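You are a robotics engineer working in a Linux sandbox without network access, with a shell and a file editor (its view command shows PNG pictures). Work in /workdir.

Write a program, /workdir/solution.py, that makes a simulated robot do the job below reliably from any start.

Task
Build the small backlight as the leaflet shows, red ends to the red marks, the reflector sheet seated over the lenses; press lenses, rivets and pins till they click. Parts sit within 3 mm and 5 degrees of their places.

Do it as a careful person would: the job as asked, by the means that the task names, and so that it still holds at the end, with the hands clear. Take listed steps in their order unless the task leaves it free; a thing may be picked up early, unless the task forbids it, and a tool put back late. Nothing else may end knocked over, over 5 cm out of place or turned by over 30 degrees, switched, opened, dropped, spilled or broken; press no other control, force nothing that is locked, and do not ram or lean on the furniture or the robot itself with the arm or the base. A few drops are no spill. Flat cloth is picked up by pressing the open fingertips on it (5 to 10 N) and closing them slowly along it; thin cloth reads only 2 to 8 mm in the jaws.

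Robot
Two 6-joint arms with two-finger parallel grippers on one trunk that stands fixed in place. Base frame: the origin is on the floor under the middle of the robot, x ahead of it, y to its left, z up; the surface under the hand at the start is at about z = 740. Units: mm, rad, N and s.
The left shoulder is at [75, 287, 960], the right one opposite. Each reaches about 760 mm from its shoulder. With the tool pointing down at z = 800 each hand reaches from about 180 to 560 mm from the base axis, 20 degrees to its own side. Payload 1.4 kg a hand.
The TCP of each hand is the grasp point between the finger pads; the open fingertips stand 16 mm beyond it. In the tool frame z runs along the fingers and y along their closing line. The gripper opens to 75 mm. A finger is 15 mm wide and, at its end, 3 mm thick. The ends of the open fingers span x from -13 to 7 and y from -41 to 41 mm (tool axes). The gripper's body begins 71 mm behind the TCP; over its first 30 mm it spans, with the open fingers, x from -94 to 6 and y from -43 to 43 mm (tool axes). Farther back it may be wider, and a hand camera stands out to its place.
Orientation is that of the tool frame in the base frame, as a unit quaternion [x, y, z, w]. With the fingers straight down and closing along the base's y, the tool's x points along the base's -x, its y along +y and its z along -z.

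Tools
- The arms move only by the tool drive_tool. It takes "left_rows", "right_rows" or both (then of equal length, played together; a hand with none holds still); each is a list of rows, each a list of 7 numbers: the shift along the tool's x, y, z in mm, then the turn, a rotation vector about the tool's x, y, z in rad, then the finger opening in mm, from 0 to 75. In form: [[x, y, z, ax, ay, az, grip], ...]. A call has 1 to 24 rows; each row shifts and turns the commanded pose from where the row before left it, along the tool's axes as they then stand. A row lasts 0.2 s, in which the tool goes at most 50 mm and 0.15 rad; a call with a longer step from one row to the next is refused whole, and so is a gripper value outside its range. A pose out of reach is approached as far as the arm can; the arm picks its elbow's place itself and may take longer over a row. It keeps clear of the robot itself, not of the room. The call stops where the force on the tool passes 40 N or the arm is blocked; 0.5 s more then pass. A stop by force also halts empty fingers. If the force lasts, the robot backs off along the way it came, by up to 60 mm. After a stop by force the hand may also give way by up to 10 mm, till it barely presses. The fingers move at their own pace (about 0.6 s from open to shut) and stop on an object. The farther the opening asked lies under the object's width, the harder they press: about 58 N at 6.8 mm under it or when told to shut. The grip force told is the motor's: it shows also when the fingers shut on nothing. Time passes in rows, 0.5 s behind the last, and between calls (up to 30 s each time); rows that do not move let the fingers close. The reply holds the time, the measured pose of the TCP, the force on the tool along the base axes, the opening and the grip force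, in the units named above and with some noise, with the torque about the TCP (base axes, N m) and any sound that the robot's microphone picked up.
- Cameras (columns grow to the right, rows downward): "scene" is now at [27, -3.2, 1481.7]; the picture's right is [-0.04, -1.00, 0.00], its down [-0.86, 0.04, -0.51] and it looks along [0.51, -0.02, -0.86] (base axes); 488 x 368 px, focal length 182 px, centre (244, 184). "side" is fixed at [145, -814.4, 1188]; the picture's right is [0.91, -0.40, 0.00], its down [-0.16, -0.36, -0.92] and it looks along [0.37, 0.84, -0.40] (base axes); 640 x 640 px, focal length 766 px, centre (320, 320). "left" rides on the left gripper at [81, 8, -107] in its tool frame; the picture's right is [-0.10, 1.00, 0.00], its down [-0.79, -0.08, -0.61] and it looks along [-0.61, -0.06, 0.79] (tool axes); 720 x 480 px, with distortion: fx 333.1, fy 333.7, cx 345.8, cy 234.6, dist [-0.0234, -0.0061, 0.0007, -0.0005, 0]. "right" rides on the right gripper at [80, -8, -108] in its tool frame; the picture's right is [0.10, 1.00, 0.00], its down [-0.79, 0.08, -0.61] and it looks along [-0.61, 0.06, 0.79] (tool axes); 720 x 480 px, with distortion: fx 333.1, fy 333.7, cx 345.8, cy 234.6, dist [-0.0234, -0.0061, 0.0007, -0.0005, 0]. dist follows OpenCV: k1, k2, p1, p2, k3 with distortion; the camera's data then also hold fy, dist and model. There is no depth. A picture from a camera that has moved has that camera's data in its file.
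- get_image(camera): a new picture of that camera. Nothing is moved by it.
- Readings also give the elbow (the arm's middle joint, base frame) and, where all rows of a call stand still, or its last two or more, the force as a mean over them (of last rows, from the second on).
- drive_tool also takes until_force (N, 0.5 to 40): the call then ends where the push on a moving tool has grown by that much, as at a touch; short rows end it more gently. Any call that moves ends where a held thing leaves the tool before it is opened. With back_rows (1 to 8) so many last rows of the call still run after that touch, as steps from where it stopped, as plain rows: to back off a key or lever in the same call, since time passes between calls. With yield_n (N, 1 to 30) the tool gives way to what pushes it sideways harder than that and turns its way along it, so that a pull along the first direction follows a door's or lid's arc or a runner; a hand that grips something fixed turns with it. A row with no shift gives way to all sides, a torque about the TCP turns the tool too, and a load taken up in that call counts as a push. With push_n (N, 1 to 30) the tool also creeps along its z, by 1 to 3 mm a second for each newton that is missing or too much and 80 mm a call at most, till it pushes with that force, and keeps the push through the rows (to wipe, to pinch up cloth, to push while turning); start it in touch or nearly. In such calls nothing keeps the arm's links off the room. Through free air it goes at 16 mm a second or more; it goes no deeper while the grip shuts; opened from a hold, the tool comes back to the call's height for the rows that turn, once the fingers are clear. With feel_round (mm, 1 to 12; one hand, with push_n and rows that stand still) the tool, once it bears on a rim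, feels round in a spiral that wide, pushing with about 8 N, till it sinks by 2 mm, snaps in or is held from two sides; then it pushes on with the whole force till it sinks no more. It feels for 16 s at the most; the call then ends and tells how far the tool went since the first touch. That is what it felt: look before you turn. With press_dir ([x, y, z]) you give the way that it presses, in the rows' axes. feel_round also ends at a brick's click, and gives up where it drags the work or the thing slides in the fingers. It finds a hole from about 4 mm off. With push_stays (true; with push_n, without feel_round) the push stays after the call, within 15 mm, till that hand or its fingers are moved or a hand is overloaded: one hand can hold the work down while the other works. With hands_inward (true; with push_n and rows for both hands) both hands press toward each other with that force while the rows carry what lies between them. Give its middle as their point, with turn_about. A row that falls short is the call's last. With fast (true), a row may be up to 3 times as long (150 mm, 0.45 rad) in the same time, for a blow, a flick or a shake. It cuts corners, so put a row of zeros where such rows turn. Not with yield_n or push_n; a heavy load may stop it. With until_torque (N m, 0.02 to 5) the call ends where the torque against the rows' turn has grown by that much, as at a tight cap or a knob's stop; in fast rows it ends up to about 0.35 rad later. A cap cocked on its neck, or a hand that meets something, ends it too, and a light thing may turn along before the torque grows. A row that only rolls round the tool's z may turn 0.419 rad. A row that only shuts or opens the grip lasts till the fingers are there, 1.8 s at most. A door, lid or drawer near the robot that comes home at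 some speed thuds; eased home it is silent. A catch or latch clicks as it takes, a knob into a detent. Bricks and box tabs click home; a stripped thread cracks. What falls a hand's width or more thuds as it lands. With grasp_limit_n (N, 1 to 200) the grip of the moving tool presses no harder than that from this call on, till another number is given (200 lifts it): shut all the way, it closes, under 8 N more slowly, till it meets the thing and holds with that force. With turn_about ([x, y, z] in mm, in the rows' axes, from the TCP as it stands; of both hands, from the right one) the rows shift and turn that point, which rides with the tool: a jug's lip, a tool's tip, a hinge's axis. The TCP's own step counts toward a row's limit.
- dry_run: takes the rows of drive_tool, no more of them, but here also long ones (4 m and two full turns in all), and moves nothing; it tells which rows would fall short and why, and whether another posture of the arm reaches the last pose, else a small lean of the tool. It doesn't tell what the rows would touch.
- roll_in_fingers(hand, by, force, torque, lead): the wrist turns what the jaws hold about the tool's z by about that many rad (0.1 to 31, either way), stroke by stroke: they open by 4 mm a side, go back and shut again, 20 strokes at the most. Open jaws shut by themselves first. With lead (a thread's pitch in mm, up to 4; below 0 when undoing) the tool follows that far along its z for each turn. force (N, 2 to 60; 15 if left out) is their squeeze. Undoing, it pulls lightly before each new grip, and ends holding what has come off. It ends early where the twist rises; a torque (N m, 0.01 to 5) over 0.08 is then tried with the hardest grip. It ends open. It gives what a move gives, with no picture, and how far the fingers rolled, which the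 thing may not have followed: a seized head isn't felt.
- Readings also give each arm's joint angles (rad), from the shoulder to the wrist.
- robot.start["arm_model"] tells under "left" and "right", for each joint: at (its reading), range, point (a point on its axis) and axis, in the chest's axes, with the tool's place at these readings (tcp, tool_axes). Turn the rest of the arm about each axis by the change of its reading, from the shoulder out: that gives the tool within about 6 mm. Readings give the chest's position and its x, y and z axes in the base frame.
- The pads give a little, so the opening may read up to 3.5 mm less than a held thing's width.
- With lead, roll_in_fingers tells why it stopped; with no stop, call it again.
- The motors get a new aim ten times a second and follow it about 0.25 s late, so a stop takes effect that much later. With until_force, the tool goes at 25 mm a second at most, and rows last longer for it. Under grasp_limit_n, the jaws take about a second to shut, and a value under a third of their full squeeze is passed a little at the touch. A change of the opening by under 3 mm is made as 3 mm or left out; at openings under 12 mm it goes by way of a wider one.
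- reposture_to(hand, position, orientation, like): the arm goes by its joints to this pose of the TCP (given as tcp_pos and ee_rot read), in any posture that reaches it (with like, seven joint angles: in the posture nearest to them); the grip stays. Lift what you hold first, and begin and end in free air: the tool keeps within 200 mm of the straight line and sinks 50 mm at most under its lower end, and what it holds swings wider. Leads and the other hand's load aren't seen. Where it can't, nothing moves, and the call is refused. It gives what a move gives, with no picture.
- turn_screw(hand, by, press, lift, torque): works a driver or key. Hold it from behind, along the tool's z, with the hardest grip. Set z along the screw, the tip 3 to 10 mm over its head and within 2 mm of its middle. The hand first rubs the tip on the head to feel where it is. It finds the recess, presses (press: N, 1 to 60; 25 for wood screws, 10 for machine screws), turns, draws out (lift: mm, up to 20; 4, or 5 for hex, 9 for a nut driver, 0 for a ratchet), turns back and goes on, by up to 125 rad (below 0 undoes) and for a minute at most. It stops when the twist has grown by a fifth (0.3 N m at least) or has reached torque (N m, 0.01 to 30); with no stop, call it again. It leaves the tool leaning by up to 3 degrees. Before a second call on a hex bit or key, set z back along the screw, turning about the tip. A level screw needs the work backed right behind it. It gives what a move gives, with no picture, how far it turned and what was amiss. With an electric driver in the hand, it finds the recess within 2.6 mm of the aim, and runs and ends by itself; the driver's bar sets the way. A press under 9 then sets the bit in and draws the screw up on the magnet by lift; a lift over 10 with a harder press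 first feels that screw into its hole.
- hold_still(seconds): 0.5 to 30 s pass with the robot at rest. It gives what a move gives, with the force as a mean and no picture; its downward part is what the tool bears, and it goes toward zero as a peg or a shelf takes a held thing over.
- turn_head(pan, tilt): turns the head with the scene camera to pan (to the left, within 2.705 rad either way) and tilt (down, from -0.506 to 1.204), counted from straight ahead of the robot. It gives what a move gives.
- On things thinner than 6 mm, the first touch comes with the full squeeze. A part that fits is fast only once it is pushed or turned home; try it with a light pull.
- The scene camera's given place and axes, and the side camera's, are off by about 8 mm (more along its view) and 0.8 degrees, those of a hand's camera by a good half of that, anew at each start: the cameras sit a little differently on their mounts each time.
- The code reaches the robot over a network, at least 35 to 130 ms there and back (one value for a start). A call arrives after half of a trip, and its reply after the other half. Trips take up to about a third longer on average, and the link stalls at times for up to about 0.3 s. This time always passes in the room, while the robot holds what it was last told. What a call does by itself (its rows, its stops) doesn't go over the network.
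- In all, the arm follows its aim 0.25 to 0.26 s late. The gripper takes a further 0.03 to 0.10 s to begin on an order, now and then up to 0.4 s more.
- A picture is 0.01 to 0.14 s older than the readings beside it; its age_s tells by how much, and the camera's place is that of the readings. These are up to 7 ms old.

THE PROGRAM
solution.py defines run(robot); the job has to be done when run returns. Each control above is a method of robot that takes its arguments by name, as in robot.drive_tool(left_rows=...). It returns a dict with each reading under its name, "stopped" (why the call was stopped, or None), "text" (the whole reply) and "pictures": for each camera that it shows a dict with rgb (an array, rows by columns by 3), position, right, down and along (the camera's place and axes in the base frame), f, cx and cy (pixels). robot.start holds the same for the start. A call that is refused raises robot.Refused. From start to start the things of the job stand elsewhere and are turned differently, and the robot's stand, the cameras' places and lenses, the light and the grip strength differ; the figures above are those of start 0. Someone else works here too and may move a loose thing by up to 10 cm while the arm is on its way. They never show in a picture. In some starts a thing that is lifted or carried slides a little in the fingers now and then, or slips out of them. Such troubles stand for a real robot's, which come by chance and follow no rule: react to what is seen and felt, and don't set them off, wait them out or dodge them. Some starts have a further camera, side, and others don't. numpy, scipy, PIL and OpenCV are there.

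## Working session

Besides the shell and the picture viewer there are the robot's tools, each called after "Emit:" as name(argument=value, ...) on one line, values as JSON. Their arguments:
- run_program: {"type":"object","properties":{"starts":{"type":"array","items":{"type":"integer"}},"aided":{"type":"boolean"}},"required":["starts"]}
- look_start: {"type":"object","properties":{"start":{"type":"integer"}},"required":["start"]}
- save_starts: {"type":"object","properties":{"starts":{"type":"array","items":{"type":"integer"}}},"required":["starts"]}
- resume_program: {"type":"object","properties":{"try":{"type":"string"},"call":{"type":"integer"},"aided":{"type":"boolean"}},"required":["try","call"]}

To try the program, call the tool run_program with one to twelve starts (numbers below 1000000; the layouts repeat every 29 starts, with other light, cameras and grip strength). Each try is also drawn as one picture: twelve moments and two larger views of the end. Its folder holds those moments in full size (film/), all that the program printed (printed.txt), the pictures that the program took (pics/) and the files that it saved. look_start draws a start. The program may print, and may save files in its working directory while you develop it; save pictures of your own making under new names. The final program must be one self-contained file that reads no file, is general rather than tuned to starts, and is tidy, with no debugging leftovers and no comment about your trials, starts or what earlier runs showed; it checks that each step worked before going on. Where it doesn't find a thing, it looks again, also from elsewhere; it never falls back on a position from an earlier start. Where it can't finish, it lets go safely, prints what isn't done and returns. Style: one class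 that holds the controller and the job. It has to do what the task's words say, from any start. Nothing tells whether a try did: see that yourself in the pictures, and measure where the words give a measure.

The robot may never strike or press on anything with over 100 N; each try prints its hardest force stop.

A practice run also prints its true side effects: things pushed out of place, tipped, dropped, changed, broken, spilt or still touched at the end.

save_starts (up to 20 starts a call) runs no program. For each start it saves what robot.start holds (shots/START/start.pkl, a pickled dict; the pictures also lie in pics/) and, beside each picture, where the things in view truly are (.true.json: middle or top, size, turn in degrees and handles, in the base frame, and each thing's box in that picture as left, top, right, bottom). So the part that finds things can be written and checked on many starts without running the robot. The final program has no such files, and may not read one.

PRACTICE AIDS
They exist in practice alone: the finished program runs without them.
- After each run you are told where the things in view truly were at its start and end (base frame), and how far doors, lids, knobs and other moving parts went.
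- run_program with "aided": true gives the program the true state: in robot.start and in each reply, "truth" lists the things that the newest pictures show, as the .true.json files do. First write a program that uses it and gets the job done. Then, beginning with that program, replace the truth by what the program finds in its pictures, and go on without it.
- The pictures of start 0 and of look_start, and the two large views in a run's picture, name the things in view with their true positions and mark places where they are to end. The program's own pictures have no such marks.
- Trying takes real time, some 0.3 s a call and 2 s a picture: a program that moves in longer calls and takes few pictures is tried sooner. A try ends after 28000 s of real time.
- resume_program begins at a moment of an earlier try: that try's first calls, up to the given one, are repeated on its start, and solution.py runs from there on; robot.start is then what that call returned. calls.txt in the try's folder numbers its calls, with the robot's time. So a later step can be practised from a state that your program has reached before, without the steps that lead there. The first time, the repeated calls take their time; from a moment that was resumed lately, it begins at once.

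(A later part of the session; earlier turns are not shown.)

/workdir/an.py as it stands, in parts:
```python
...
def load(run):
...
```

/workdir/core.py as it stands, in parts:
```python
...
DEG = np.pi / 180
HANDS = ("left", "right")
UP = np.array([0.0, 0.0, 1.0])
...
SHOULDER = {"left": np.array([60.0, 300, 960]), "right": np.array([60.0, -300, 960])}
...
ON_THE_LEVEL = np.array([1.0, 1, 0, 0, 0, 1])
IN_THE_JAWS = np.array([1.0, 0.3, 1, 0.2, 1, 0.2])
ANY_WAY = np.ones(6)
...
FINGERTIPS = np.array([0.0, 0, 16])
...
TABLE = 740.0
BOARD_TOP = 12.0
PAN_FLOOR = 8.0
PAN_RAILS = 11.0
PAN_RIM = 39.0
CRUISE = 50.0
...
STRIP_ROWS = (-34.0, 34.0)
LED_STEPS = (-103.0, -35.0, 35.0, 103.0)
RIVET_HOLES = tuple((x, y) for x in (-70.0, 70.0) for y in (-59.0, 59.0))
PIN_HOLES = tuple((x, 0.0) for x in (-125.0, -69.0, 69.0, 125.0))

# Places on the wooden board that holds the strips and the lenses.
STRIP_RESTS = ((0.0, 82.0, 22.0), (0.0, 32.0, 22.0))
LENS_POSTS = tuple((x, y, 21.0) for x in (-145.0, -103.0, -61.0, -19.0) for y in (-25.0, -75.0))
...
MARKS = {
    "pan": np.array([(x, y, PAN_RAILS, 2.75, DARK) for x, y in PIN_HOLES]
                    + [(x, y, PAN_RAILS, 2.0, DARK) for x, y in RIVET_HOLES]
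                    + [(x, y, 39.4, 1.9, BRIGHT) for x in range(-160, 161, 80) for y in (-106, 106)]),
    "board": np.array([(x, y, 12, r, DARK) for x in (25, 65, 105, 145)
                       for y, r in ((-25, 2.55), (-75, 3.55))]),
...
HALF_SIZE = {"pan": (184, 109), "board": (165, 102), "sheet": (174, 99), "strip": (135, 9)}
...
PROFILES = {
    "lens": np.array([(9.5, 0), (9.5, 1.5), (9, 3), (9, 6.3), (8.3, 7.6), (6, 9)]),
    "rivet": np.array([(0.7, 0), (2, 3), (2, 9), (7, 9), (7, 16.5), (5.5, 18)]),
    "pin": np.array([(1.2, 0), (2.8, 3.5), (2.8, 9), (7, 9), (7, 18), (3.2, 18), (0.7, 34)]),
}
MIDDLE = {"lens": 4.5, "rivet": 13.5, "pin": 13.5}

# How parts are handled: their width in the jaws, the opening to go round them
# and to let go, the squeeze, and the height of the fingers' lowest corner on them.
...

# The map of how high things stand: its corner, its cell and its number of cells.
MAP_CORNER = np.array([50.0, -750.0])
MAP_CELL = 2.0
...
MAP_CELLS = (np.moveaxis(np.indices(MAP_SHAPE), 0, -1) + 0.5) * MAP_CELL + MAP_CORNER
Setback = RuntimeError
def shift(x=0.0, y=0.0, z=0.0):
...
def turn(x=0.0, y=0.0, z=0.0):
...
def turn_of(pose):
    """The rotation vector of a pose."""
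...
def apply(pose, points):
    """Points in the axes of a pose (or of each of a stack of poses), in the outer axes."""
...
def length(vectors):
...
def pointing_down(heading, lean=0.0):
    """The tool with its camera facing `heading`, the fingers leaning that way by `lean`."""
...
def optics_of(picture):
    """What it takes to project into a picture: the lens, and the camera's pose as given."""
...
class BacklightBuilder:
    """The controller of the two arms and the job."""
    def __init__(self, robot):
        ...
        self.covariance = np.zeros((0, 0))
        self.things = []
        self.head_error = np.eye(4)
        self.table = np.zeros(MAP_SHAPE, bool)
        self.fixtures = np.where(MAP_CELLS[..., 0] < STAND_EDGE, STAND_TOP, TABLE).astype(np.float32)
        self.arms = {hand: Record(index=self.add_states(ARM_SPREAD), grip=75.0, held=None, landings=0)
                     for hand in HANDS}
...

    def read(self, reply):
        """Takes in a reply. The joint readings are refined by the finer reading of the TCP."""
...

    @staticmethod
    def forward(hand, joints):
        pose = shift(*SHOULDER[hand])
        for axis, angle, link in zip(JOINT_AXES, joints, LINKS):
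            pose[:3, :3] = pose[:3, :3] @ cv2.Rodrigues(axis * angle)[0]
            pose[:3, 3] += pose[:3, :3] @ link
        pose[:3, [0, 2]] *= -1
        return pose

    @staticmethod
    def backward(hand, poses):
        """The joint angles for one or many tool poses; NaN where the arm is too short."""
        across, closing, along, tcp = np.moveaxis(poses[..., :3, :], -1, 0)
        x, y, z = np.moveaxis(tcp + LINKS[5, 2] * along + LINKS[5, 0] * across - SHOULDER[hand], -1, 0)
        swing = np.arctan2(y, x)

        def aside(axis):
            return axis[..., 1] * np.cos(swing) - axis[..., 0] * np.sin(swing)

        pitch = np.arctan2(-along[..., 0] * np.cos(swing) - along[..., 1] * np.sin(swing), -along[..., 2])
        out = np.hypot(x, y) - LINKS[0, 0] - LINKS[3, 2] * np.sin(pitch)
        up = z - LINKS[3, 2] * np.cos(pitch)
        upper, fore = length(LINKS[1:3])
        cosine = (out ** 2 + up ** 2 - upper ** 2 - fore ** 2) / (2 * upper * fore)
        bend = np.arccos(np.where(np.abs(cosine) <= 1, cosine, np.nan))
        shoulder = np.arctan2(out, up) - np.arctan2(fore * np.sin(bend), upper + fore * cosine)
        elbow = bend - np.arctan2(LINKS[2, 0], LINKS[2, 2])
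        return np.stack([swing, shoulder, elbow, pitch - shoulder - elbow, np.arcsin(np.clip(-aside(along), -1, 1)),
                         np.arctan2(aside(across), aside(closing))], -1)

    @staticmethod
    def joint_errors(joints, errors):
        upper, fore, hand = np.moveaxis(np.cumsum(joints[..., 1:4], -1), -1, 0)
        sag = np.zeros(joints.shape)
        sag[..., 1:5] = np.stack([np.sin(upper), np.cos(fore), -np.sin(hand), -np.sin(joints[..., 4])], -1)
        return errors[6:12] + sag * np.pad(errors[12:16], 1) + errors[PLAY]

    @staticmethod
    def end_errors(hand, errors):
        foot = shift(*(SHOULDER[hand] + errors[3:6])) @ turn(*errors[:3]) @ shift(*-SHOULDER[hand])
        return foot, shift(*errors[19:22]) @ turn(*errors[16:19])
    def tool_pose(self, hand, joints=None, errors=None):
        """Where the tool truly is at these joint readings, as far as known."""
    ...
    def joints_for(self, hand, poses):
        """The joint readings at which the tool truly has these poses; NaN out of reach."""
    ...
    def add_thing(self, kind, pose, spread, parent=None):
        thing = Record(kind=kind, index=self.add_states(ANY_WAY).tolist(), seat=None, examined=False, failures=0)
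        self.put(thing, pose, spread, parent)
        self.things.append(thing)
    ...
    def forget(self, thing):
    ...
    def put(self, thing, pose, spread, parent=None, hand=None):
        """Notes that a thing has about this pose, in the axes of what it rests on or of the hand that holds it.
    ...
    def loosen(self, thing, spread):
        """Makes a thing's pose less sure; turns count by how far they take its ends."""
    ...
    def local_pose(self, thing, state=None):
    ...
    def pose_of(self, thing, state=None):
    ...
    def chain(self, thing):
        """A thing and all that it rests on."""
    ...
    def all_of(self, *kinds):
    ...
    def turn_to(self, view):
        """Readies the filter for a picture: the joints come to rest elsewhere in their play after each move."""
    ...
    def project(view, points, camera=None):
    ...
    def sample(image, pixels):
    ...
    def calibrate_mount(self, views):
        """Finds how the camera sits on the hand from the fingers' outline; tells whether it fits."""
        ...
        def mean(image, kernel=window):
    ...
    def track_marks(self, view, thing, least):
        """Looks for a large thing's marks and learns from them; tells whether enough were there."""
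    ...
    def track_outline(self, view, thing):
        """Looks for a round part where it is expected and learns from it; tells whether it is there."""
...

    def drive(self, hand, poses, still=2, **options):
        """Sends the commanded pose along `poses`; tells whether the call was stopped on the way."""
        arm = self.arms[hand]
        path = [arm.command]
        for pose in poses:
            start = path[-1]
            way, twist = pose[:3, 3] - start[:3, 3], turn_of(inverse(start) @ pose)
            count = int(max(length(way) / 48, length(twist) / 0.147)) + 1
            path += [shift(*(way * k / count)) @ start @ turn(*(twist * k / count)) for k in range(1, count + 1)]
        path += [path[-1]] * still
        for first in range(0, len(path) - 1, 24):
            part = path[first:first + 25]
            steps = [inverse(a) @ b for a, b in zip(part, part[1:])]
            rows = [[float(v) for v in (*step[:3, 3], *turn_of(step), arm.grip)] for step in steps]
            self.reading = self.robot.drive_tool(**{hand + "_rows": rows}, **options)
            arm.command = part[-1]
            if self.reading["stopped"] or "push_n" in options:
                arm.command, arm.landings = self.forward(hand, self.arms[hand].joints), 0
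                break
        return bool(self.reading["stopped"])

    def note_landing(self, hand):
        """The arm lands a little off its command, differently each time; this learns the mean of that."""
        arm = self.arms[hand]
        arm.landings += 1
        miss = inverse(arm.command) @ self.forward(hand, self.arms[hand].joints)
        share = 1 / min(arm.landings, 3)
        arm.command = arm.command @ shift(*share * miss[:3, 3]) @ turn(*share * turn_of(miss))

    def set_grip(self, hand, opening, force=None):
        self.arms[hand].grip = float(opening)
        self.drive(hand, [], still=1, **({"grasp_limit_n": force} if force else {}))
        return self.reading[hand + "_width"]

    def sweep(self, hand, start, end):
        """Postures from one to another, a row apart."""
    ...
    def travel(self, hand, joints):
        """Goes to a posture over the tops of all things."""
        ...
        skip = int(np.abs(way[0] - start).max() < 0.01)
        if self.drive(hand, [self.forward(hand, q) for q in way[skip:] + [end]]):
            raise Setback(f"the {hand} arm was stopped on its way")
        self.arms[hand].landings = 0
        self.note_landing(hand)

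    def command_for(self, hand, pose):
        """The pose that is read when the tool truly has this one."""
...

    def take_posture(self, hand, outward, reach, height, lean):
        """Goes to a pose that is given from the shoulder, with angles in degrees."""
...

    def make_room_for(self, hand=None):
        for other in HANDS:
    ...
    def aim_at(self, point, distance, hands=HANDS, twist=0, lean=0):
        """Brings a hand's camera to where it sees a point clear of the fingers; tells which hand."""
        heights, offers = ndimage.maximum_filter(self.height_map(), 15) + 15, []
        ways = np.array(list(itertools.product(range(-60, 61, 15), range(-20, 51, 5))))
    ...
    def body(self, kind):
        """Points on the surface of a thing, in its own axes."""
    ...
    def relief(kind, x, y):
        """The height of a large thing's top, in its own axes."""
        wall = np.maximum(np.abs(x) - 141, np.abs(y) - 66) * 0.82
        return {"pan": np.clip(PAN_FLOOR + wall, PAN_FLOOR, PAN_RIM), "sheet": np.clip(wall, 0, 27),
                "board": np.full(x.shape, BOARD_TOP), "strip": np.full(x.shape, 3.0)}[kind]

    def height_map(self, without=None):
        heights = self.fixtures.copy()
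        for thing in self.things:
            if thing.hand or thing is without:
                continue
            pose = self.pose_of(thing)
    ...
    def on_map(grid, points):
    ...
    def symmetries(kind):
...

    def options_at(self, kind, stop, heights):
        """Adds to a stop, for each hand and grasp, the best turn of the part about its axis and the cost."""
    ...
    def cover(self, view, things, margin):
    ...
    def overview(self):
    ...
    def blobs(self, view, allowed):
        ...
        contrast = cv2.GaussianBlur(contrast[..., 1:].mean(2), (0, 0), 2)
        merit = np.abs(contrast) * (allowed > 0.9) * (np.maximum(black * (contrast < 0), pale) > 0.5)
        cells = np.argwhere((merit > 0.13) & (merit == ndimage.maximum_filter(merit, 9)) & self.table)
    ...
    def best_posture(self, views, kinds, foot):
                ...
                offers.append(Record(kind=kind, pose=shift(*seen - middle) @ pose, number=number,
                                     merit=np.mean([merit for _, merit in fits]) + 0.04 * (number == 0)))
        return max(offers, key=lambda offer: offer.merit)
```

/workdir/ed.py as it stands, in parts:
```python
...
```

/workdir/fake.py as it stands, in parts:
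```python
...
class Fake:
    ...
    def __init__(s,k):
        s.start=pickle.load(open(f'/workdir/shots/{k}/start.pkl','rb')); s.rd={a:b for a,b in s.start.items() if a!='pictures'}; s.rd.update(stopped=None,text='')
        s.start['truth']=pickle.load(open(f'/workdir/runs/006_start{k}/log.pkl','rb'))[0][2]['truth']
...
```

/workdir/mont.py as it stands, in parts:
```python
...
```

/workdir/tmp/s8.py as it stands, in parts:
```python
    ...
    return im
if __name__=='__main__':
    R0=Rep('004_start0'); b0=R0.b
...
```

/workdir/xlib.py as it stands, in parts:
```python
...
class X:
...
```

View /workdir/tmp/a.png

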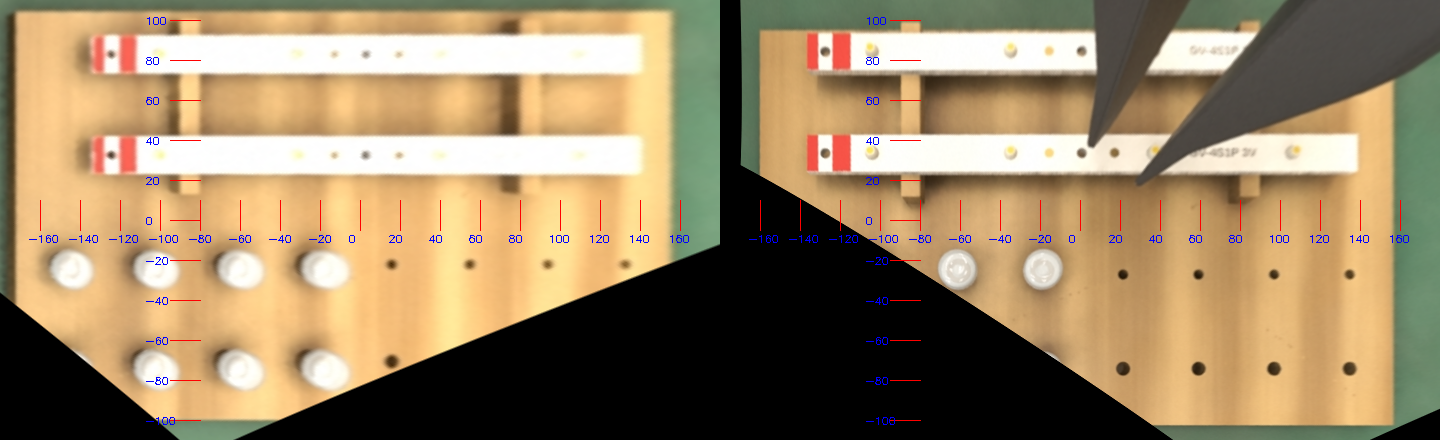

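```bash
cd /workdir && python3 - <<'E'
from ed import *
cut('00','# How parts are handled','# The map of how','''# How parts are handled, in the leaflet's order: their width in the jaws, the opening to go
# round them and to let go, the squeeze, the height of the fingers' lowest corner on them,
# and how far above their place they are lined up and let go.
HANDLING = {
    "strip": Record(width=17, around=30, loose=23, squeeze=30, low=-2.0, above=9, drop=2.5),
    "lens": Record(width=17.4, around=32, loose=27, squeeze=50, low=0.9, above=5, drop=0),
    "sheet": Record(width=0, around=14, loose=6, squeeze=25, low=0.0, above=13, drop=9),
    "rivet": Record(width=12.5, around=26, loose=24, squeeze=50, low=11.0, above=12, drop=0),
    "pin": Record(width=12.5, around=26, loose=24, squeeze=50, low=11.0, above=12, drop=0),
}
SHEET_BITE = 14.0
HARDEST_PRESS = 22.0
RELAY_COST = 6.0
MOST_SETBACKS = 30

''')
sub('00','''# Places on the wooden''','''SEATS = {
    "strip": [(0.0, y, PAN_FLOOR) for y in STRIP_ROWS],
    "lens": [(x, y, PAN_RAILS) for x in LED_STEPS for y in STRIP_ROWS],
    "sheet": [(0.0, 0.0, PAN_RAILS)],
    "rivet": [(x, y, PAN_RAILS - 7.5) for x, y in RIVET_HOLES],
    "pin": [(x, y, PAN_RAILS - 7.5) for x, y in PIN_HOLES],
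}

# Places on the wooden''')
cut('45','        wall = np.maximum','    def height_map','''        wall = np.maximum(np.abs(x) - 141, np.abs(y) - 66) * 0.82
        if kind == "board":
            bars = (np.abs(np.abs(x) - 85) < 7) & (y > 11)
            posts = np.any([np.hypot(x - a, y - b) < 8 for a, b, _ in LENS_POSTS], 0)
            return BOARD_TOP + 10 * bars + 9 * posts
        return {"pan": np.clip(PAN_FLOOR + wall, PAN_FLOOR + 3 * (np.abs(np.abs(y) - 32) > 20), PAN_RIM),
                "sheet": np.clip(wall, 0, 27), "strip": np.full(x.shape, 3.0)}[kind]

''')
sub('45','def height_map(self, without=None):','def height_map(self, without=()):')
sub('45','thing is without','any(thing is other for other in without)')
cut('45','    @staticmethod\n    def side_grasp','    @staticmethod\n    def symmetries','''    @staticmethod
    def side_grasp(lean, low, roll=0, ahead=None):
        """The tool round a part that stands on its origin, the fingers' lowest corner at height `low`."""
        corner = np.array([5.0 if lean >= 0 else -6.1, 0, 16])
        if ahead is None:
            ahead = -corner[0] * max(1 - abs(lean) / (45 if lean >= 0 else 30), -0.3)
        return (shift(ahead, 0, low + 2.5) @ turn(x=roll * DEG) @ shift(z=-2.5)
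                @ pointing_down(0, lean * DEG) @ shift(*-corner))

    def grasps(self, part):
        """Ways to hold a part: the tool in the part's axes, a price, and whether the part can be fitted so."""
        low = HANDLING[part.kind].low
        if part.kind == "strip":
            ways = [(shift(x) @ turn(z=heading) @ self.side_grasp(lean, height),
                     (lean / 40) ** 2 + abs(x) / 50 + 4 * (height > 0), True)
                    for x in (-60, -15, 15, 60) for heading in (0, np.pi) for lean in range(-25, 51, 5)
                    for height in (low, 0.2)]
        elif part.kind == "sheet":
            walls = [shift(x, -99, 27) @ turn(z=np.pi / 2) for x in (-80, -40, 0, 40, 80)] + [shift(-174, 0, 27)]
            ways = [(wall @ pointing_down(0, 50.6 * DEG) @ turn(z=side * np.pi / 2) @ shift(z=SHEET_BITE)
                     @ turn(y=swing * DEG) @ shift(z=-16), (swing / 30) ** 2 + length(wall[:2, 3]) / 40, True)
                    for wall in walls for side in (-1, 1) for swing in range(-30, 46, 15)]
        else:
            ways = [(self.side_grasp(lean, low), ((lean - 8) / 30) ** 2, True) for lean in range(-28, 57, 4)]
        if part.kind in ("rivet", "pin") and self.is_upright(part):
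            ways += [(self.side_grasp(lean, low, roll), 4 + abs(roll) / 10, False)
                     for lean in range(48, 81, 4) for roll in (-40, -30, -20, -10, 10, 20, 30, 40)]
        elif part.kind in ("rivet", "pin"):
            ways += [(self.side_grasp(lean, 10, ahead=-2.5 * np.sign(lean) * (lean < 0)), 3, True)
                     for lean in (-42, -40, -38, -36, 54, 56, 58, 60)]
            ways += [(shift(z=MIDDLE[part.kind]) @ pointing_down(0, lean * DEG) @ shift(z=-13.5), 2, False)
                     for lean in range(60, 311, 10)]
        if part.hand:
            ways.append((inverse(self.local_pose(part)), 0, not part.badly_held))
        return Record(**dict(zip(("poses", "prices", "final"), map(np.array, zip(*ways)))))

    def is_upright(self, part):
        return self.pose_of(part)[2, 2] > 0.9

''')
cut('45','    def options_at',None,'''    def rate(self, stop, kind, grasps, heights):
        """Adds to a stop, for each hand and grasp, the best turn of the part about its axis and the cost."""
        turns, way = self.symmetries(kind), HANDLING[kind]
        tools = shift(z=stop.drop) @ self.pose_of(stop.parent) @ stop.pose @ turns[:, None] @ grasps.poses
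        efforts = np.array([self.efforts(hand, tools, way.loose if stop.seat else way.around, heights)
                            for hand in HANDS])
        stop.turns, stop.costs = turns[efforts.argmin(1)], efforts.min(1) + grasps.prices / 2
        if stop.seat:
            stop.costs[:, ~grasps.final] = np.inf
        return stop

    def plan(self, part, seat, relays=True):
        """The next carry that brings a part to a seat, if need be by way of resting places."""
        heights, grasps = self.height_map(without=[part]), self.grasps(part)
        here = self.rate(Record(parent=None, pose=self.pose_of(part), seat=None, drop=0), part.kind, grasps, heights)
        if part.hand:
            here.costs[:], here.turns[:] = np.inf, np.eye(4)
            here.costs[HANDS.index(part.hand), -1] = 0
        stops = [self.rate(self.stop_at_seat(part.kind, seat), part.kind, grasps, heights)]
        if relays and (here.costs + stops[0].costs).min() > RELAY_COST + 3:
            stops += [self.rate(Record(parent=None, pose=pose, seat=None, drop=2.5 * (part.kind in MARKS)),
                                part.kind, grasps, heights) for pose in self.resting_places(part, heights)]
        costs = np.array([stop.costs for stop in stops])
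        onward = np.where(np.arange(len(stops)) == 0, 0, 1000.0 if part.hand else np.inf)[:, None, None]
        for _ in range(3):
            relayed = (costs + (costs + onward).min(0)).min((1, 2), keepdims=True) + RELAY_COST
            onward = np.minimum(onward, relayed)
        total = here.costs + costs + onward
        stop, hand, grasp = np.unravel_index(total.argmin(), total.shape)
        return Record(part=part, cost=total.min(), hand=HANDS[hand], stop=stops[stop],
                      grasp=here.turns[hand, grasp] @ grasps.poses[grasp],
                      end=stops[stop].pose @ stops[stop].turns[hand, grasp] @ inverse(here.turns[hand, grasp]))

    def stop_at_seat(self, kind, seat):
        parent, pose = self.pan, shift(*seat)
        if kind == "lens":
            parent = next(strip for strip in self.all_of("strip") if strip.seat and strip.seat[1] == seat[1])
            pose = shift(*np.subtract(seat, parent.seat))
        return Record(parent=parent, pose=pose, seat=seat, drop=HANDLING[kind].drop)

    def footprint(self, thing, margin=0):
        pose = self.pose_of(thing)
        return np.all(np.abs((MAP_CELLS - pose[:2, 3]) @ pose[:2, :2]) < np.add(HALF_SIZE[thing.kind], margin), -1)

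    @staticmethod
    def spread_out(usable, apart):
        """Usable points of the map within easy reach, at least so far apart."""
        reach = np.min([length(MAP_CELLS - SHOULDER[hand][:2]) for hand in HANDS], 0)
        points, chosen = MAP_CELLS[usable & (reach > 220) & (reach < 600)], []
        while len(points):
            chosen.append(points[length(points - [330, 0]).argmin()])
            points = points[length(points - chosen[-1]) > apart]
        return chosen

    def resting_places(self, part, heights):
        """Poses in which a part can be put down for a while."""
        ground = ndimage.minimum_filter(self.table, 31) & ~self.footprint(self.pan)
        if part.kind in MARKS:
            poses = []
            for heading in np.arange(0, 180, 30) * DEG:
                offsets = np.moveaxis(np.mgrid[-110:111, -110:111], 0, -1) * MAP_CELL @ turn(z=heading)[:2, :2]
                shape = np.all(np.abs(offsets) < np.add(HALF_SIZE[part.kind], 12), -1).astype(np.float32)
                blocked = cv2.filter2D((~self.table | (heights > TABLE)).astype(np.float32), -1, shape)
                poses += [shift(*point, TABLE) @ turn(z=heading + flip) for point in self.spread_out(blocked < 0.5, 80)[:5]
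                          for flip in (0, np.pi)[:3 - len(self.symmetries(part.kind))]]
            return poses
        for sheet in self.all_of("sheet"):
            ground &= ~self.footprint(sheet)
        level = ndimage.maximum_filter(heights, 27) - ndimage.minimum_filter(heights, 11) < 0.5
        feet = [shift(*point, self.on_map(heights, point)) for point in self.spread_out(ground & level, 55)[:40]]
        if self.is_upright(part):
            return feet
        roomy = ground & (ndimage.maximum_filter(heights, 41) < TABLE + 0.5)
        return feet + [shift(*point, TABLE + 7) @ turn(z=heading * DEG) @ turn(y=np.pi / 2) @ shift(z=-MIDDLE[part.kind])
                       for point in self.spread_out(roomy, 130)[:5] for heading in range(0, 360, 45)]

''')
cut('40','    def drive','    def sweep','''    def drive(self, hand, poses, still=2, **options):
        """Sends the commanded pose along `poses`."""
        arm = self.arms[hand]
        path = [arm.command]
        for pose in poses:
            start = path[-1]
            way, twist = pose[:3, 3] - start[:3, 3], turn_of(inverse(start) @ pose)
            count = int(max(length(way) / 48, length(twist) / 0.147)) + 1
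            path += [shift(*(way * k / count)) @ start @ turn(*(twist * k / count)) for k in range(1, count + 1)]
        path += [path[-1]] * still
        for first in range(0, len(path) - 1, 24):
            part = path[first:first + 25]
            steps = [inverse(a) @ b for a, b in zip(part, part[1:])]
            rows = [[float(v) for v in (*step[:3, 3], *turn_of(step), arm.grip)] for step in steps]
            self.read(self.robot.drive_tool(**{hand + "_rows": rows}, **options))
            arm.command = part[-1]
            self.clicked |= "snap" in str(self.reading.get("heard"))
            if self.reading["stopped"]:
                arm.command, arm.landings = self.forward(hand, arm.joints), 0
                raise Setback(self.reading["stopped"])

    def note_landing(self, hand):
        """The arm lands a little off its command, differently each time; this learns the mean of that."""
        arm = self.arms[hand]
        arm.landings += 1
        miss = inverse(arm.command) @ self.forward(hand, arm.joints)
        share = 1 / min(arm.landings, 3)
        arm.command = arm.command @ shift(*share * miss[:3, 3]) @ turn(*share * turn_of(miss))

    def set_grip(self, hand, opening, force=None):
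        self.arms[hand].grip = float(opening)
        self.drive(hand, [], still=1, **({"grasp_limit_n": force} if force else {}))

''')
sub('40','''        if self.drive(hand, [self.forward(hand, q) for q in way[skip:] + [end]]):
            raise Setback(f"the {hand} arm was stopped on its way")
''','''        self.drive(hand, [self.forward(hand, q) for q in way[skip:] + [end]])
''')
cut('40','    def command_for','    def take_posture','''    def posture_for(self, hand, pose):
        joints = self.joints_for(hand, pose)
        if np.isnan(joints).any():
            raise Setback(f"out of the {hand} arm's reach")
        return joints

    def move(self, hand, pose, still=2):
        """Commands the tool straight to a pose nearby."""
        self.drive(hand, [self.forward(hand, self.posture_for(hand, pose))], still)

    def go(self, hand, pose, tolerance=(0.5, 0.5, 0.5), tries=1):
        """Moves through free air, and again as long as the fingertips land too far from their place."""
        for attempt in range(tries):
            miss = apply(self.tool_pose(hand), FINGERTIPS) - apply(pose, FINGERTIPS)
            if length(miss / tolerance) < 0.85 + 0.15 * attempt:
                break
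            self.move(hand, pose)
            self.note_landing(hand)

    def rise(self, hand, by):
        """Lifts the tool straight up, as far as the arm allows."""
        poses = np.array([shift(z=z) for z in np.linspace(by, 0, 8)]) @ self.tool_pose(hand)
        self.go(hand, poses[np.argmin(np.isnan(self.joints_for(hand, poses)[:, 0]))])

    def hover(self, hand, tool, above):
        """Travels to above a tool pose, high enough for the camera to look down on the spot."""
        camera = (tool @ self.arms[hand].mount)[2, 3] - apply(tool, FINGERTIPS)[2]
        poses = np.array([shift(z=z) for z in np.linspace(max(above, 95 - camera), above, 5)]) @ tool
        self.make_room_for(hand)
        self.travel(hand, self.posture_for(hand, poses[np.argmin(np.isnan(self.joints_for(hand, poses)[:, 0]))]))

''')
sub('40','def make_room_for(self, hand=None):','def make_room_for(self, hand):')
sub('40','heights, offers = ndimage.maximum_filter(self.height_map(), 15) + 15, []','heights, offers = np.maximum(ndimage.maximum_filter(self.height_map(), 15) + 15, TABLE + CRUISE), []')
sub('00','        self.things = []\n','        self.things = []\n        self.pan = None\n        self.clicked = False\n        self.setbacks = 0\n')
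sub('20','seat=None, examined=False, failures=0)','seat=None,\n                       examined=False, badly_held=False, seen=False, failures=0)')
sub('50','''        merit = np.abs(contrast) * (allowed > 0.9)''','''        down, mixed, across = (ndimage.gaussian_filter(contrast, 1.5, order=(2 - k, k)) for k in range(3))
        round_one = down * across - mixed ** 2 > 0.12 * (down + across) ** 2
        merit = np.abs(contrast) * round_one * (allowed > 0.9)''')
sub('50','0.04 * (number == 0)','0.06 * (number == 0)')
E
cat > src/55_look.py <<'E'
    # --------------------------------------------------------------- looking

    def track(self, view, thing, least=3):
        return self.track_outline(view, thing) if thing.kind in PROFILES else self.track_marks(view, thing, least)

    def is_landmark(self, view, thing):
        if thing.hand or (thing.seat and thing.kind != "strip") or not thing.examined:
            return False
        if thing.kind in MARKS:
            return True
        pixels = self.project(view, apply(self.pose_of(thing), self.body(thing.kind)))
        return self.sample(view.free, pixels).min() > 0.9 and np.ptp(pixels[:, 0]) > 15

    def look(self, hand, wanted=None, least=3):
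        """Takes a picture and learns from the known things in it; notes on `wanted` whether it was seen."""
        view = self.photo(hand)
        for thing in self.things:
            if thing is not wanted and self.is_landmark(view, thing):
                self.track(view, thing)
        if wanted:
            wanted.seen = self.track(view, wanted, least)
        if wanted and not wanted.seen:
            covariance = self.covariance.copy()
            self.loosen(wanted, 3 * ON_THE_LEVEL)
            wanted.seen = self.track(view, wanted, max(least, 4))
            self.covariance = self.covariance if wanted.seen else covariance
        return view

    def calibrate_camera(self, hand):
        view = optics_of(self.robot.start["pictures"][hand])
        view.hand, view.opening = hand, self.arms[hand].width
        for outward in (-30, 0, -15, None):
            if self.calibrate_mount([view]):
                return
            if outward is None:
                raise Setback(f"the {hand} camera does not see its fingers")
            self.make_room_for(hand)
            self.take_posture(hand, outward, 330, 900, -10)
            view = self.photo(hand)

    def inspect(self, thing, hands=HANDS):
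        """Makes sure of a large thing by most of its marks; tells whether that worked."""
        marks = MARKS[thing.kind]
        least = 4 if thing.seat else {"pan": 6, "board": 7, "sheet": 12, "strip": 4}[thing.kind]
        for distance, twist, lean in ((250, 0, 15), (220, 40, 5), (300, -30, 15)):
            hand = self.aim_at(apply(self.pose_of(thing), marks[:, :3].mean(0)), distance, hands, twist, lean)
            self.look(hand, thing, least - (thing.examined or twist < 0))
            if thing.seen:
                break
        thing.examined |= thing.seen
        return thing.seen

    def find_large(self, thing, view):
        """Finds a large thing anew, beginning with this overview."""
        for pan in (0.5, -0.2, None):
            others = [self.pose_of(other) for other in self.all_of(thing.kind) if other is not thing]
            covered = thing is self.pan and any(sheet.seat for sheet in self.all_of("sheet"))
            for pose in self.locate(view, "sheet" if covered else thing.kind):
                if all(length((pose - other)[:2, 3]) > 20 for other in others):
                    self.lay_down(thing, pose)
                    if self.inspect(thing):
                        return pose
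            if pan is None:
                raise Setback(f"the {thing.kind} is not to be found")
            self.read(self.robot.turn_head(pan=pan, tilt=1.0))
            view = self.overview()

    def lay_down(self, thing, pose):
        """Notes that a large thing lies about there, on whatever is under it."""
        above = [other for other in self.things if other.kind in PROFILES or any(k is thing for k in self.chain(other))]
        points = apply(pose, self.body(thing.kind) * [0.8, 0.6, 1])
        ground = self.on_map(self.height_map(without=above) - self.fixtures, points) + TABLE - points[:, 2]
        height = max(ground.max(), 0) * (thing.kind in HANDLING)
        self.put(thing, shift(z=0.7 * height) @ pose, np.array([20, 20, 0, 0, 0, 7]) + 0.6 * height * ANY_WAY)
        thing.examined, thing.seat = False, None

    def learn_arm(self, hand):
        """Looks at the nearest large things in several postures, which shows the filter the arm's errors."""
        things = sorted(self.all_of("pan", "board", "sheet"),
                        key=lambda thing: length(self.pose_of(thing)[:3, 3] - SHOULDER[hand]))
        for k, distance, twist, lean in ((0, 200, 50, 0), (0, 220, -50, 0), (0, 180, 0, 35), (1, 220, 0, 25)):
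            self.aim_at(self.pose_of(things[k])[:3, 3], distance, [hand], twist, lean)
            self.look(hand)

    def lacking(self):
        return [kind for kind in PROFILES if len(self.all_of(kind)) < len(SEATS[kind])]

    def notice(self, view, anywhere=False):
        """Takes note of the round parts in a view that aren't known yet."""
        plain = ("board", "pan", "sheet") if anywhere else ("board",)
        allowed = 1 - self.cover(view, [thing for thing in self.things if thing.kind not in plain], 1)
        heights = self.height_map(without=self.all_of(*PROFILES)) - self.fixtures + TABLE
        for pixel, black in self.blobs(view, allowed):
            foot = self.point_on(view, pixel, heights, 11)
            sight = view.camera[:3, 3] - foot
            if length(sight) < 600 and sight[2] > 0.4 * length(sight) and self.is_vacant(foot):
                found = self.best_posture([view], ["rivet"] if black else ["pin"] + ["lens"] * ("lens" in self.lacking()),
                                          foot)
                if found.merit > 0.62 - 0.15 * anywhere:
                    self.add_thing(found.kind, found.pose, 3 * ON_THE_LEVEL)

    def is_vacant(self, point):
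        return all(length((self.middle_of(part) - point)[:2]) > 15 for part in self.all_of(*PROFILES))

    def middle_of(self, part):
        return apply(self.pose_of(part), MIDDLE[part.kind] * UP)

    def search(self, kinds, near=None):
        """Looks over the table till all parts of these kinds are known, each round closer than the last."""
        near = SHOULDER["right"][:2] if near is None else near
        for distance, twist, apart in ((380, 0, 260), (280, 30, 170)):
            reach = np.min([length(MAP_CELLS - SHOULDER[hand][:2]) for hand in HANDS], 0)
            points = MAP_CELLS[ndimage.minimum_filter(self.table, 80) & (reach < 660)]
            while len(points) and set(kinds) & set(self.lacking()):
                point = points[length(points - near).argmin()]
                points = points[length(points - point) > apart]
                self.notice(self.look(self.aim_at(np.r_[point, TABLE], distance, twist=twist, lean=10)),
                            anywhere=self.setbacks > 0)

    def examine(self, part):
        """Looks at a round part from two sides to learn how it stands or lies; forgets it if it isn't there."""
        middle = self.middle_of(part)
        part.examined = False
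        hand = self.aim_at(middle, 200, twist=-40)
        views = [self.look(hand), self.look(self.aim_at(middle, 200, [hand], twist=40))]
        heights = self.height_map(without=self.all_of(*PROFILES)) - self.fixtures + TABLE
        foot = np.r_[middle[:2], self.on_map(heights, middle)]
        found = self.best_posture(views, [part.kind], foot)
        uneven = self.on_map(ndimage.maximum_filter(heights, 5), foot) > TABLE
        self.put(part, found.pose, np.array([4, 4, 5 * uneven, 0, 0, 3]))
        for view in views[::-1]:
            self.turn_to(view)
            part.examined |= found.merit > 0.4 and self.track_outline(view, part)
        if not part.examined:
            self.forget(part)
        for view in views:
            self.notice(view)
        if not part.examined:
            raise Setback(f"a {part.kind} is not where it was")

    def survey(self):
        """Finds all things of the job."""
        for hand in HANDS:
            self.calibrate_camera(hand)
            self.arms[hand].grip = 20.0
        view = self.overview()
        for kind in ("pan", "sheet", "board"):
            self.add_thing(kind, (self.locate(view, kind) + [np.eye(4)])[0], ANY_WAY)
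        self.pan, sheet, board = self.things
        self.map_fixtures(view)
        rough = self.find_large(self.pan, view)
        self.head_error = shift(*(self.pose_of(self.pan) - rough)[:2, 3])
        view.camera = self.head_error @ view.camera
        self.find_large(sheet, view)
        self.learn_arm("left")
        self.find_large(board, view)
        self.map_fixtures(view)
        for kind, places in (("strip", STRIP_RESTS), ("lens", LENS_POSTS)):
            for place in places:
                self.add_thing(kind, shift(*place), 0.3 * ON_THE_LEVEL, board).examined = True
        self.learn_arm("right")
        self.search(PROFILES)

E
cat > src/60_job.py <<'E'
    # -------------------------------------------------------------- handling

    def approach(self, hand, target, tool, above):
        """Comes to hover over the pose that `tool()` gives, and makes sure that the target is there."""
        self.hover(hand, tool(), above)
        view = self.look(hand, target)
        if target is None or target.seen:
            return view
        if target.kind in PROFILES or not self.inspect(target, [hand]):
            target.examined = False
            raise Setback(f"the {target.kind} is not where it was")
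        self.hover(hand, tool(), above)
        return self.look(hand)

    def pick(self, carry):
        hand, part = carry.hand, carry.part
        arm, way = self.arms[hand], HANDLING[part.kind]
        pinch = part.kind == "sheet"

        def tool(back=0.0):
            return self.pose_of(part) @ carry.grasp @ shift(z=-back * pinch)

        arm.grip = way.around
        self.approach(hand, part, lambda: tool(30), 15 if pinch else 35)
        self.go(hand, shift(z=2.5 * (not pinch)) @ tool(20))
        self.look(hand, part)
        self.go(hand, tool(), (1, 1, 0.5 if way.low < 1 or not self.is_upright(part) else 1), 6)
        self.set_grip(hand, 0, way.squeeze)
        if abs(arm.width - way.width) > 2.5:
            self.set_grip(hand, way.around)
            part.examined = False
            raise Setback(f"the {part.kind} did not come into the jaws")
        off = inverse(self.tool_pose(hand)) @ tool()
        x, _, z = apply(off, FINGERTIPS)
        in_hand = shift(x, 0, z) @ turn(y=turn_of(off)[1]) @ shift(*-FINGERTIPS) @ inverse(carry.grasp)
        self.put(part, in_hand, 0.2 * IN_THE_JAWS, hand=hand)
        arm.held, part.badly_held, part.seat = part, False, None
        self.rise(hand, 40)

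    def check_load(self, view):
        """Sees whether the part has slid in the fingers, and fails if it is gone."""
        arm = self.arms[view.hand]
        part = arm.held
        if abs(arm.width - HANDLING[part.kind].width) > 2.5:
            raise Setback(f"the {part.kind} has slipped")
        if part.kind != "lens":
            self.loosen(part, 1.5 * IN_THE_JAWS)
            self.track(view, part, 2)

    def deliver(self, carry):
        hand, part, stop = carry.hand, carry.part, carry.stop
        way = HANDLING[part.kind]

        def tool(height, aside=(0, 0)):
            return shift(*aside, height) @ self.pose_of(stop.parent) @ carry.end @ inverse(self.local_pose(part))

        above = way.above if stop.seat else stop.drop + 3
        self.check_load(self.approach(hand, self.pan if stop.seat else None, lambda: tool(above), 30))
        self.go(hand, tool(above + 2))
        self.check_load(self.look(hand))
        if stop.seat and part.kind in PROFILES:
            self.press_home(hand, tool, above)
        else:
            self.go(hand, tool(above), (0.7, 0.7, 3), 3 * bool(stop.seat))
            self.go(hand, tool(stop.drop + 0.5))
            self.move(hand, tool(stop.drop - 2))
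        self.let_go(hand, carry.end, stop.parent)
        part.seat = stop.seat
        if stop.seat and part.kind in MARKS:
            self.check_seat(part)

    def press_home(self, hand, tool, above):
        """Presses the held part in till it clicks. After a miss it tries where the hole most likely still is."""
        arm = self.arms[hand]
        offsets = np.moveaxis(np.mgrid[-20:21, -20:21], 0, -1) / 4
        across = offsets @ tool(0)[:2, 1]
        belief = np.exp(-0.5 * (length(offsets) / 1.3) ** 2 - 0.5 * (across / 0.9) ** 2)
        self.clicked = False
        for attempt in range(7):
            aim = offsets.reshape(-1, 2)[ndimage.gaussian_filter(belief, 2.5).argmax()]
            self.go(hand, tool(above, aim), (0.5, 0.5, 2), 3)
            if attempt % 2:
                self.loosen(self.pan, 0.5 * ON_THE_LEVEL)
                self.check_load(self.look(hand))
            unloaded, height = arm.force[2], above - 4
            self.go(hand, tool(height, aim), (0.5, 0.5, 3), 3)
            landed = (apply(self.tool_pose(hand), FINGERTIPS) - apply(tool(0), FINGERTIPS))[:2]
            while not self.clicked and arm.force[2] - unloaded < HARDEST_PRESS and height > -40:
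                height -= np.clip((HARDEST_PRESS - 2 - arm.force[2] + unloaded) / 2.2, 3.5, 8)
                self.move(hand, tool(height, aim))
            if self.clicked:
                self.move(hand, tool(0, aim), still=0)
                self.loosen(self.pan, 0.3 * ON_THE_LEVEL)
                return
            belief *= 1 - 0.85 * np.exp(-0.5 * (length(offsets - landed) / 0.8) ** 2)
        arm.held.badly_held = True
        raise Setback(f"the {arm.held.kind} did not click")

    def let_go(self, hand, pose, parent):
        arm = self.arms[hand]
        part = arm.held
        self.set_grip(hand, HANDLING[part.kind].loose)
        arm.held = None
        self.put(part, pose, ON_THE_LEVEL, parent)
        if part.kind == "sheet":
            self.go(hand, self.tool_pose(hand) @ shift(z=-30))
        self.rise(hand, 35)

    def check_seat(self, part):
        """Measures whether a strip or the sheet lies flat in its seat."""
        self.loosen(part, np.array([2, 2, 3, 3 * (part.kind == "sheet"), 3, 2]))
        seen = self.inspect(part)
        corners = self.body(part.kind)
        off = np.abs(apply(self.local_pose(part), corners) - apply(part.rest, corners)).max(0)
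        if not seen or np.any(off > (2.5, 2.5, 3)):
            part.seat, part.examined = None, seen
            raise Setback(f"the {part.kind} is not in its seat")
        self.put(part, part.rest, 0.5 * ON_THE_LEVEL, self.pan)

    def withdraw(self):
        """Gets the hands clear after a setback, and notes what they have lost."""
        for hand, arm in self.arms.items():
            part = arm.held
            lost = "left the tool" in str(self.reading["stopped"])
            if apply(self.tool_pose(hand), FINGERTIPS)[2] < TABLE + CRUISE:
                self.rise(hand, 35)
            if part:
                self.drive(hand, [], still=3)
            if part and (lost or abs(arm.width - HANDLING[part.kind].width) > 2.5):
                arm.held, part.examined = None, False
                self.last_loss = self.pose_of(part)[:2, 3]
                self.put(part, shift(*self.last_loss, TABLE), ON_THE_LEVEL)
                self.set_grip(hand, 20)
                if part.kind in PROFILES:
                    self.forget(part)

    def take_stock(self):
        """Finds again the large things that are not where they were."""
        view = self.overview()
        for thing in self.all_of(*MARKS):
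            if thing.hand or thing.seat:
                continue
            moved = all(length((pose - self.pose_of(thing))[:2, 3]) > 25 for pose in self.locate(view, thing.kind))
            if (moved or not thing.examined) and not (thing.examined and self.inspect(thing)):
                self.find_large(thing, view)

    # --------------------------------------------------------------- the job

    def free_seats(self, kind):
        return [seat for seat in SEATS[kind] if all(part.seat != seat for part in self.all_of(kind))]

    def next_pair(self, kind):
        """The free seat that is the hardest to reach, and the part that is best brought there."""
        seat = max(self.free_seats(kind), key=lambda seat: min(
            length(apply(self.pose_of(self.pan), seat) - SHOULDER[hand]) for hand in HANDS))
        loose = [part for part in self.all_of(kind) if not part.seat]
        if not loose:
            raise Setback(f"a {kind} is not to be found")
        return seat, min(loose, key=lambda part: (not part.hand, part.failures // 2, self.plan(part, seat, False).cost))

    def fit_one(self, kind):
        """Brings one part of a kind to its seat."""
        if kind in self.lacking() and not any(arm.held for arm in self.arms.values()):
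            self.search([kind], self.last_loss)
        seat, part = self.next_pair(kind)
        part.failures += 1
        for _ in range(5):
            if not part.hand and not part.examined and kind in PROFILES:
                self.examine(part)
            carry = self.plan(part, seat)
            if np.isinf(carry.cost):
                raise Setback(f"no hand can bring a {kind} to its place")
            if not part.hand:
                self.pick(carry)
            self.deliver(carry)
            if part.seat:
                return
        raise Setback(f"a {kind} does not get to its place")

    def build(self):
        self.survey()
        upset = False
        for kind in HANDLING:
            while self.free_seats(kind):
                try:
                    if upset:
                        self.withdraw()
                        self.take_stock()
                    self.fit_one(kind)
                    upset = False
                except (Setback, self.robot.Refused) as setback:
                    print("Setback:", setback)
                    upset, self.setbacks = True, self.setbacks + 1
                    if self.setbacks > MOST_SETBACKS:
                        raise
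        self.make_room_for(None)
E
python3 - <<'E'
import sys; sys.path.insert(0,'/workdir')
from ed import *
sub('00','        self.setbacks = 0\n','        self.setbacks = 0\n        self.last_loss = None\n')
E
cat > tmp/pl.py <<'E'
import sys,time,json,glob; sys.path.insert(0,'/workdir')
from rp import *
def layout(k):
    T={}
    for f in glob.glob(f'/workdir/shots/{k}/pics/*.true.json'):
        for t in json.load(open(f))['things']: T.setdefault(t['name'].split()[-1],set()).add((*t['centre'],t['yaw']))
    b=BacklightBuilder(Record(start=pickle.load(open(f'/workdir/shots/{k}/start.pkl','rb'))))
    (x,y,z,a),=T['pan']; b.pan=b.add_thing('pan',shift(x,y,TABLE)@turn(z=a*DEG),ANY_WAY)
    (x,y,z,a),=T['sheet']; b.add_thing('sheet',shift(x,y,TABLE)@turn(z=a*DEG),ANY_WAY)
    x,y,z,a=max(T['strip'],key=lambda t:t[1]); board=b.add_thing('board',shift(x,y,TABLE)@turn(z=a*DEG)@shift(y=-82),ANY_WAY)
    b.table=(MAP_CELLS[...,0]>x-205)&(MAP_CELLS[...,1]>y-335)&(MAP_CELLS[...,1]<y+830)
    for kind,P in (('strip',STRIP_RESTS),('lens',LENS_POSTS)):
        for p in P: b.add_thing(kind,shift(*p),ANY_WAY,board)
    for x,y,z,a in T['rivet']: b.add_thing('rivet',shift(x,y,max(z-9,TABLE)),ANY_WAY)
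    return b
if __name__=='__main__':
  for k in map(int,sys.argv[1:]):
    b=layout(k); t0=time.time(); s=f'{k}:'
    for kind in list(HANDLING)[:4]:
        s+=' |'
        while b.free_seats(kind):
            seat,part=b.next_pair(kind); s+=' '
            for _ in range(4):
                c=b.plan(part,seat); s+=f'{c.hand[0]}{c.cost:.0f}/{np.degrees(np.arccos(-c.grasp[2,2])):.0f}'+'>'*(not c.stop.seat)
                b.put(part,c.end,ANY_WAY,c.stop.parent); part.seat=c.stop.seat
                if part.seat: break
    print(s,round(time.time()-t0),flush=True)
E
export OMP_NUM_THREADS=1; (python3 tmp/pl.py $(seq 0 14) > tmp/p1.txt 2>&1 &  sleep 1; python3 tmp/pl.py $(seq 15 28) > tmp/p2.txt 2>&1; wait); cat tmp/p1.txt tmp/p2.txt
```

```text
0: | l2/35 l4/40 | r1/28 l1/32 r0/16 l1/36 l2/40 r1/24 l2/40 l2/44 | l4/51 | l1/40 r8/44>l0/16 r1/16 r14/55>l0/4 4
1: | l1/10 l1/15 | l0/16 l0/16 l0/20 l0/20 l0/20 l0/24 l1/24 l1/28 | l7/52 | l0/24 l1/32 r1/28 l2/36 2
2: | r2/35 r1/25 | r0/20 r1/28 l2/40 l2/44 r0/12 r0/20 r1/28 l3/52 | l8/52 | r1/28 r3/48 r3/44 r14/55>l0/4 3
3: | l3/40 l5/50 | r1/32 l1/36 l2/40 r0/20 l2/44 r1/28 r2/40 l3/48 | l4/51 | l1/28 l3/48 r1/28 r4/44 2
4: | l2/35 l4/35 | l1/28 l1/32 l1/36 l2/40 r1/24 r1/36 l2/44 l3/48 | l7/51 | l0/20 l0/16 r1/28 r16/62>l0/12 3
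5: | l1/5 l1/15 | l0/12 l0/16 l0/20 l0/20 r0/20 l0/20 l1/24 l1/28 | l16/51>l5/52 | l1/36 l2/40 r1/24 r5/48 3
6: | l2/35 l4/40 | l1/32 l1/36 l2/40 l2/40 r0/20 r1/32 l2/44 l3/48 | l8/52 | l0/20 l7/48 r1/24 r4/44 2
7: | l2/15 l2/20 | l0/20 l0/20 l0/20 l0/24 l0/24 l1/28 l1/28 l1/36 | l5/51 | l0/20 l1/32 l2/44 r16/62>l0/16 3
8: | l1/15 l2/20 | l0/16 l0/20 l0/24 l0/24 r1/24 l1/24 l1/28 l2/36 | l9/51 | l1/24 l1/32 r1/28 r6/8>l0/8 3
9: | l1/15 l2/25 | l0/20 l0/20 r0/16 l1/24 l1/28 r1/20 l1/28 l2/32 | l14/51>l5/51 | r1/32 l4/48 r0/16 r2/36 3
10: | l1/10 l2/15 | l0/16 l0/16 l0/16 l0/16 l0/20 l0/20 l0/24 l1/28 | l19/52>l7/52 | l0/16 l0/16 l2/40 l9/52 3
11: | l1/15 l1/20 | l0/20 l0/16 l0/20 l0/20 l0/20 l1/24 r1/28 l1/24 | l14/57>l3/52 | l2/44 l7/52 r1/28 r14/55>l0/12 4
12: | l1/15 l2/20 | l0/16 l0/20 l0/24 l0/24 l1/24 l1/28 l1/32 l1/36 | linf/57 | l0/16 l1/36 r1/28 l3/44 2
13: | r3/40 r2/35 | r1/28 l1/36 l2/40 l2/44 r0/20 r1/28 r2/40 l3/48 | linf/57 | l0/16 l0/16 l1/28 r4/44 2
14: | r8/5>l6/5 r8/5>l6/0 | l2/40 l2/44 r1/36 r2/44 r1/24 r2/36 r0/16 r2/28 | l4/52 | l0/20 l2/44 r0/20 r2/36 3
15: | l2/30 l3/45 | r1/24 l1/28 l1/32 r0/16 l1/36 r1/24 r2/32 l2/40 | l7/52 | r1/32 r6/8>l0/16 r3/44 r7/52 3
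16: | l4/40 r9/5>l7/20 | r0/20 r1/28 l1/40 r0/12 l2/44 r0/16 r1/24 r2/36 | l16/52>l5/51 | r1/28 l1/24 r1/28 r9/56 4
17: | l1/25 l2/35 | l1/28 l1/28 l1/32 l1/36 r1/28 r1/36 r0/16 r1/24 | l15/52>l4/51 | l0/16 l7/52 r0/20 r1/36 2
18: | l2/35 l4/40 | r1/28 l1/32 l1/36 r0/16 l2/40 r1/24 l2/40 l2/44 | l19/57>l5/51 | l0/20 r9/48>l0/16 r0/20 r2/36 4
19: | l1/5 l2/5 | l0/8 l0/8 l0/12 l0/12 l0/12 l0/12 l0/16 l1/20 | l16/52>l5/52 | l0/16 l0/16 r1/28 r8/52 3
20: | l4/40 r9/10>l7/20 | r0/20 r1/24 r0/12 l2/40 l2/44 r0/16 r1/24 r2/36 | l15/57>l5/51 | l0/20 r2/44 r0/8 r2/36 3
21: | l2/15 l2/20 | l0/20 l0/20 l0/20 l0/24 l0/24 l1/28 l1/28 l1/36 | l5/51 | l0/20 l0/20 l2/40 r15/58>l0/8 3
22: | l3/45 l4/50 | l1/36 l1/40 r1/24 l2/44 l2/44 r1/32 r2/44 l3/48 | l6/52 | l1/28 l0/20 r1/24 r5/48 2
23: | l1/5 l1/5 | l0/8 l0/8 l0/12 l0/12 l0/12 l0/16 l0/16 l1/20 | linf/57 | l0/8 l1/24 r1/28 r8/44>l0/4 4
24: | l1/5 l1/15 | l0/12 l0/16 l0/16 l0/20 l0/20 l1/20 l1/24 l1/28 | l14/52>l5/52 | l0/8 l1/28 r1/24 l2/28 3
25: | l2/35 l4/40 | r0/24 l1/32 l1/36 l2/40 r0/16 r1/24 l2/40 l2/44 | l7/52 | l0/20 r7/24>l0/16 r2/36 r15/58>l0/8 5
26: | r3/45 r1/30 | r0/20 r1/32 l2/40 l2/44 r0/16 r1/24 r2/36 l3/52 | l5/52 | l0/24 r7/48 r0/16 r9/48 3
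27: | l9/5 r12/0>l9/10 | l1/28 l1/28 r1/20 l1/32 r0/12 r1/20 r0/4 r1/12 | l3/52 | l0/16 r2/40 r0/8 r1/36 3
28: | l1/15 l2/20 | l0/16 l0/20 l0/24 l0/24 l1/24 l1/28 l1/28 l1/36 | l8/52 | l0/16 l0/12 r1/32 l3/44 2
```

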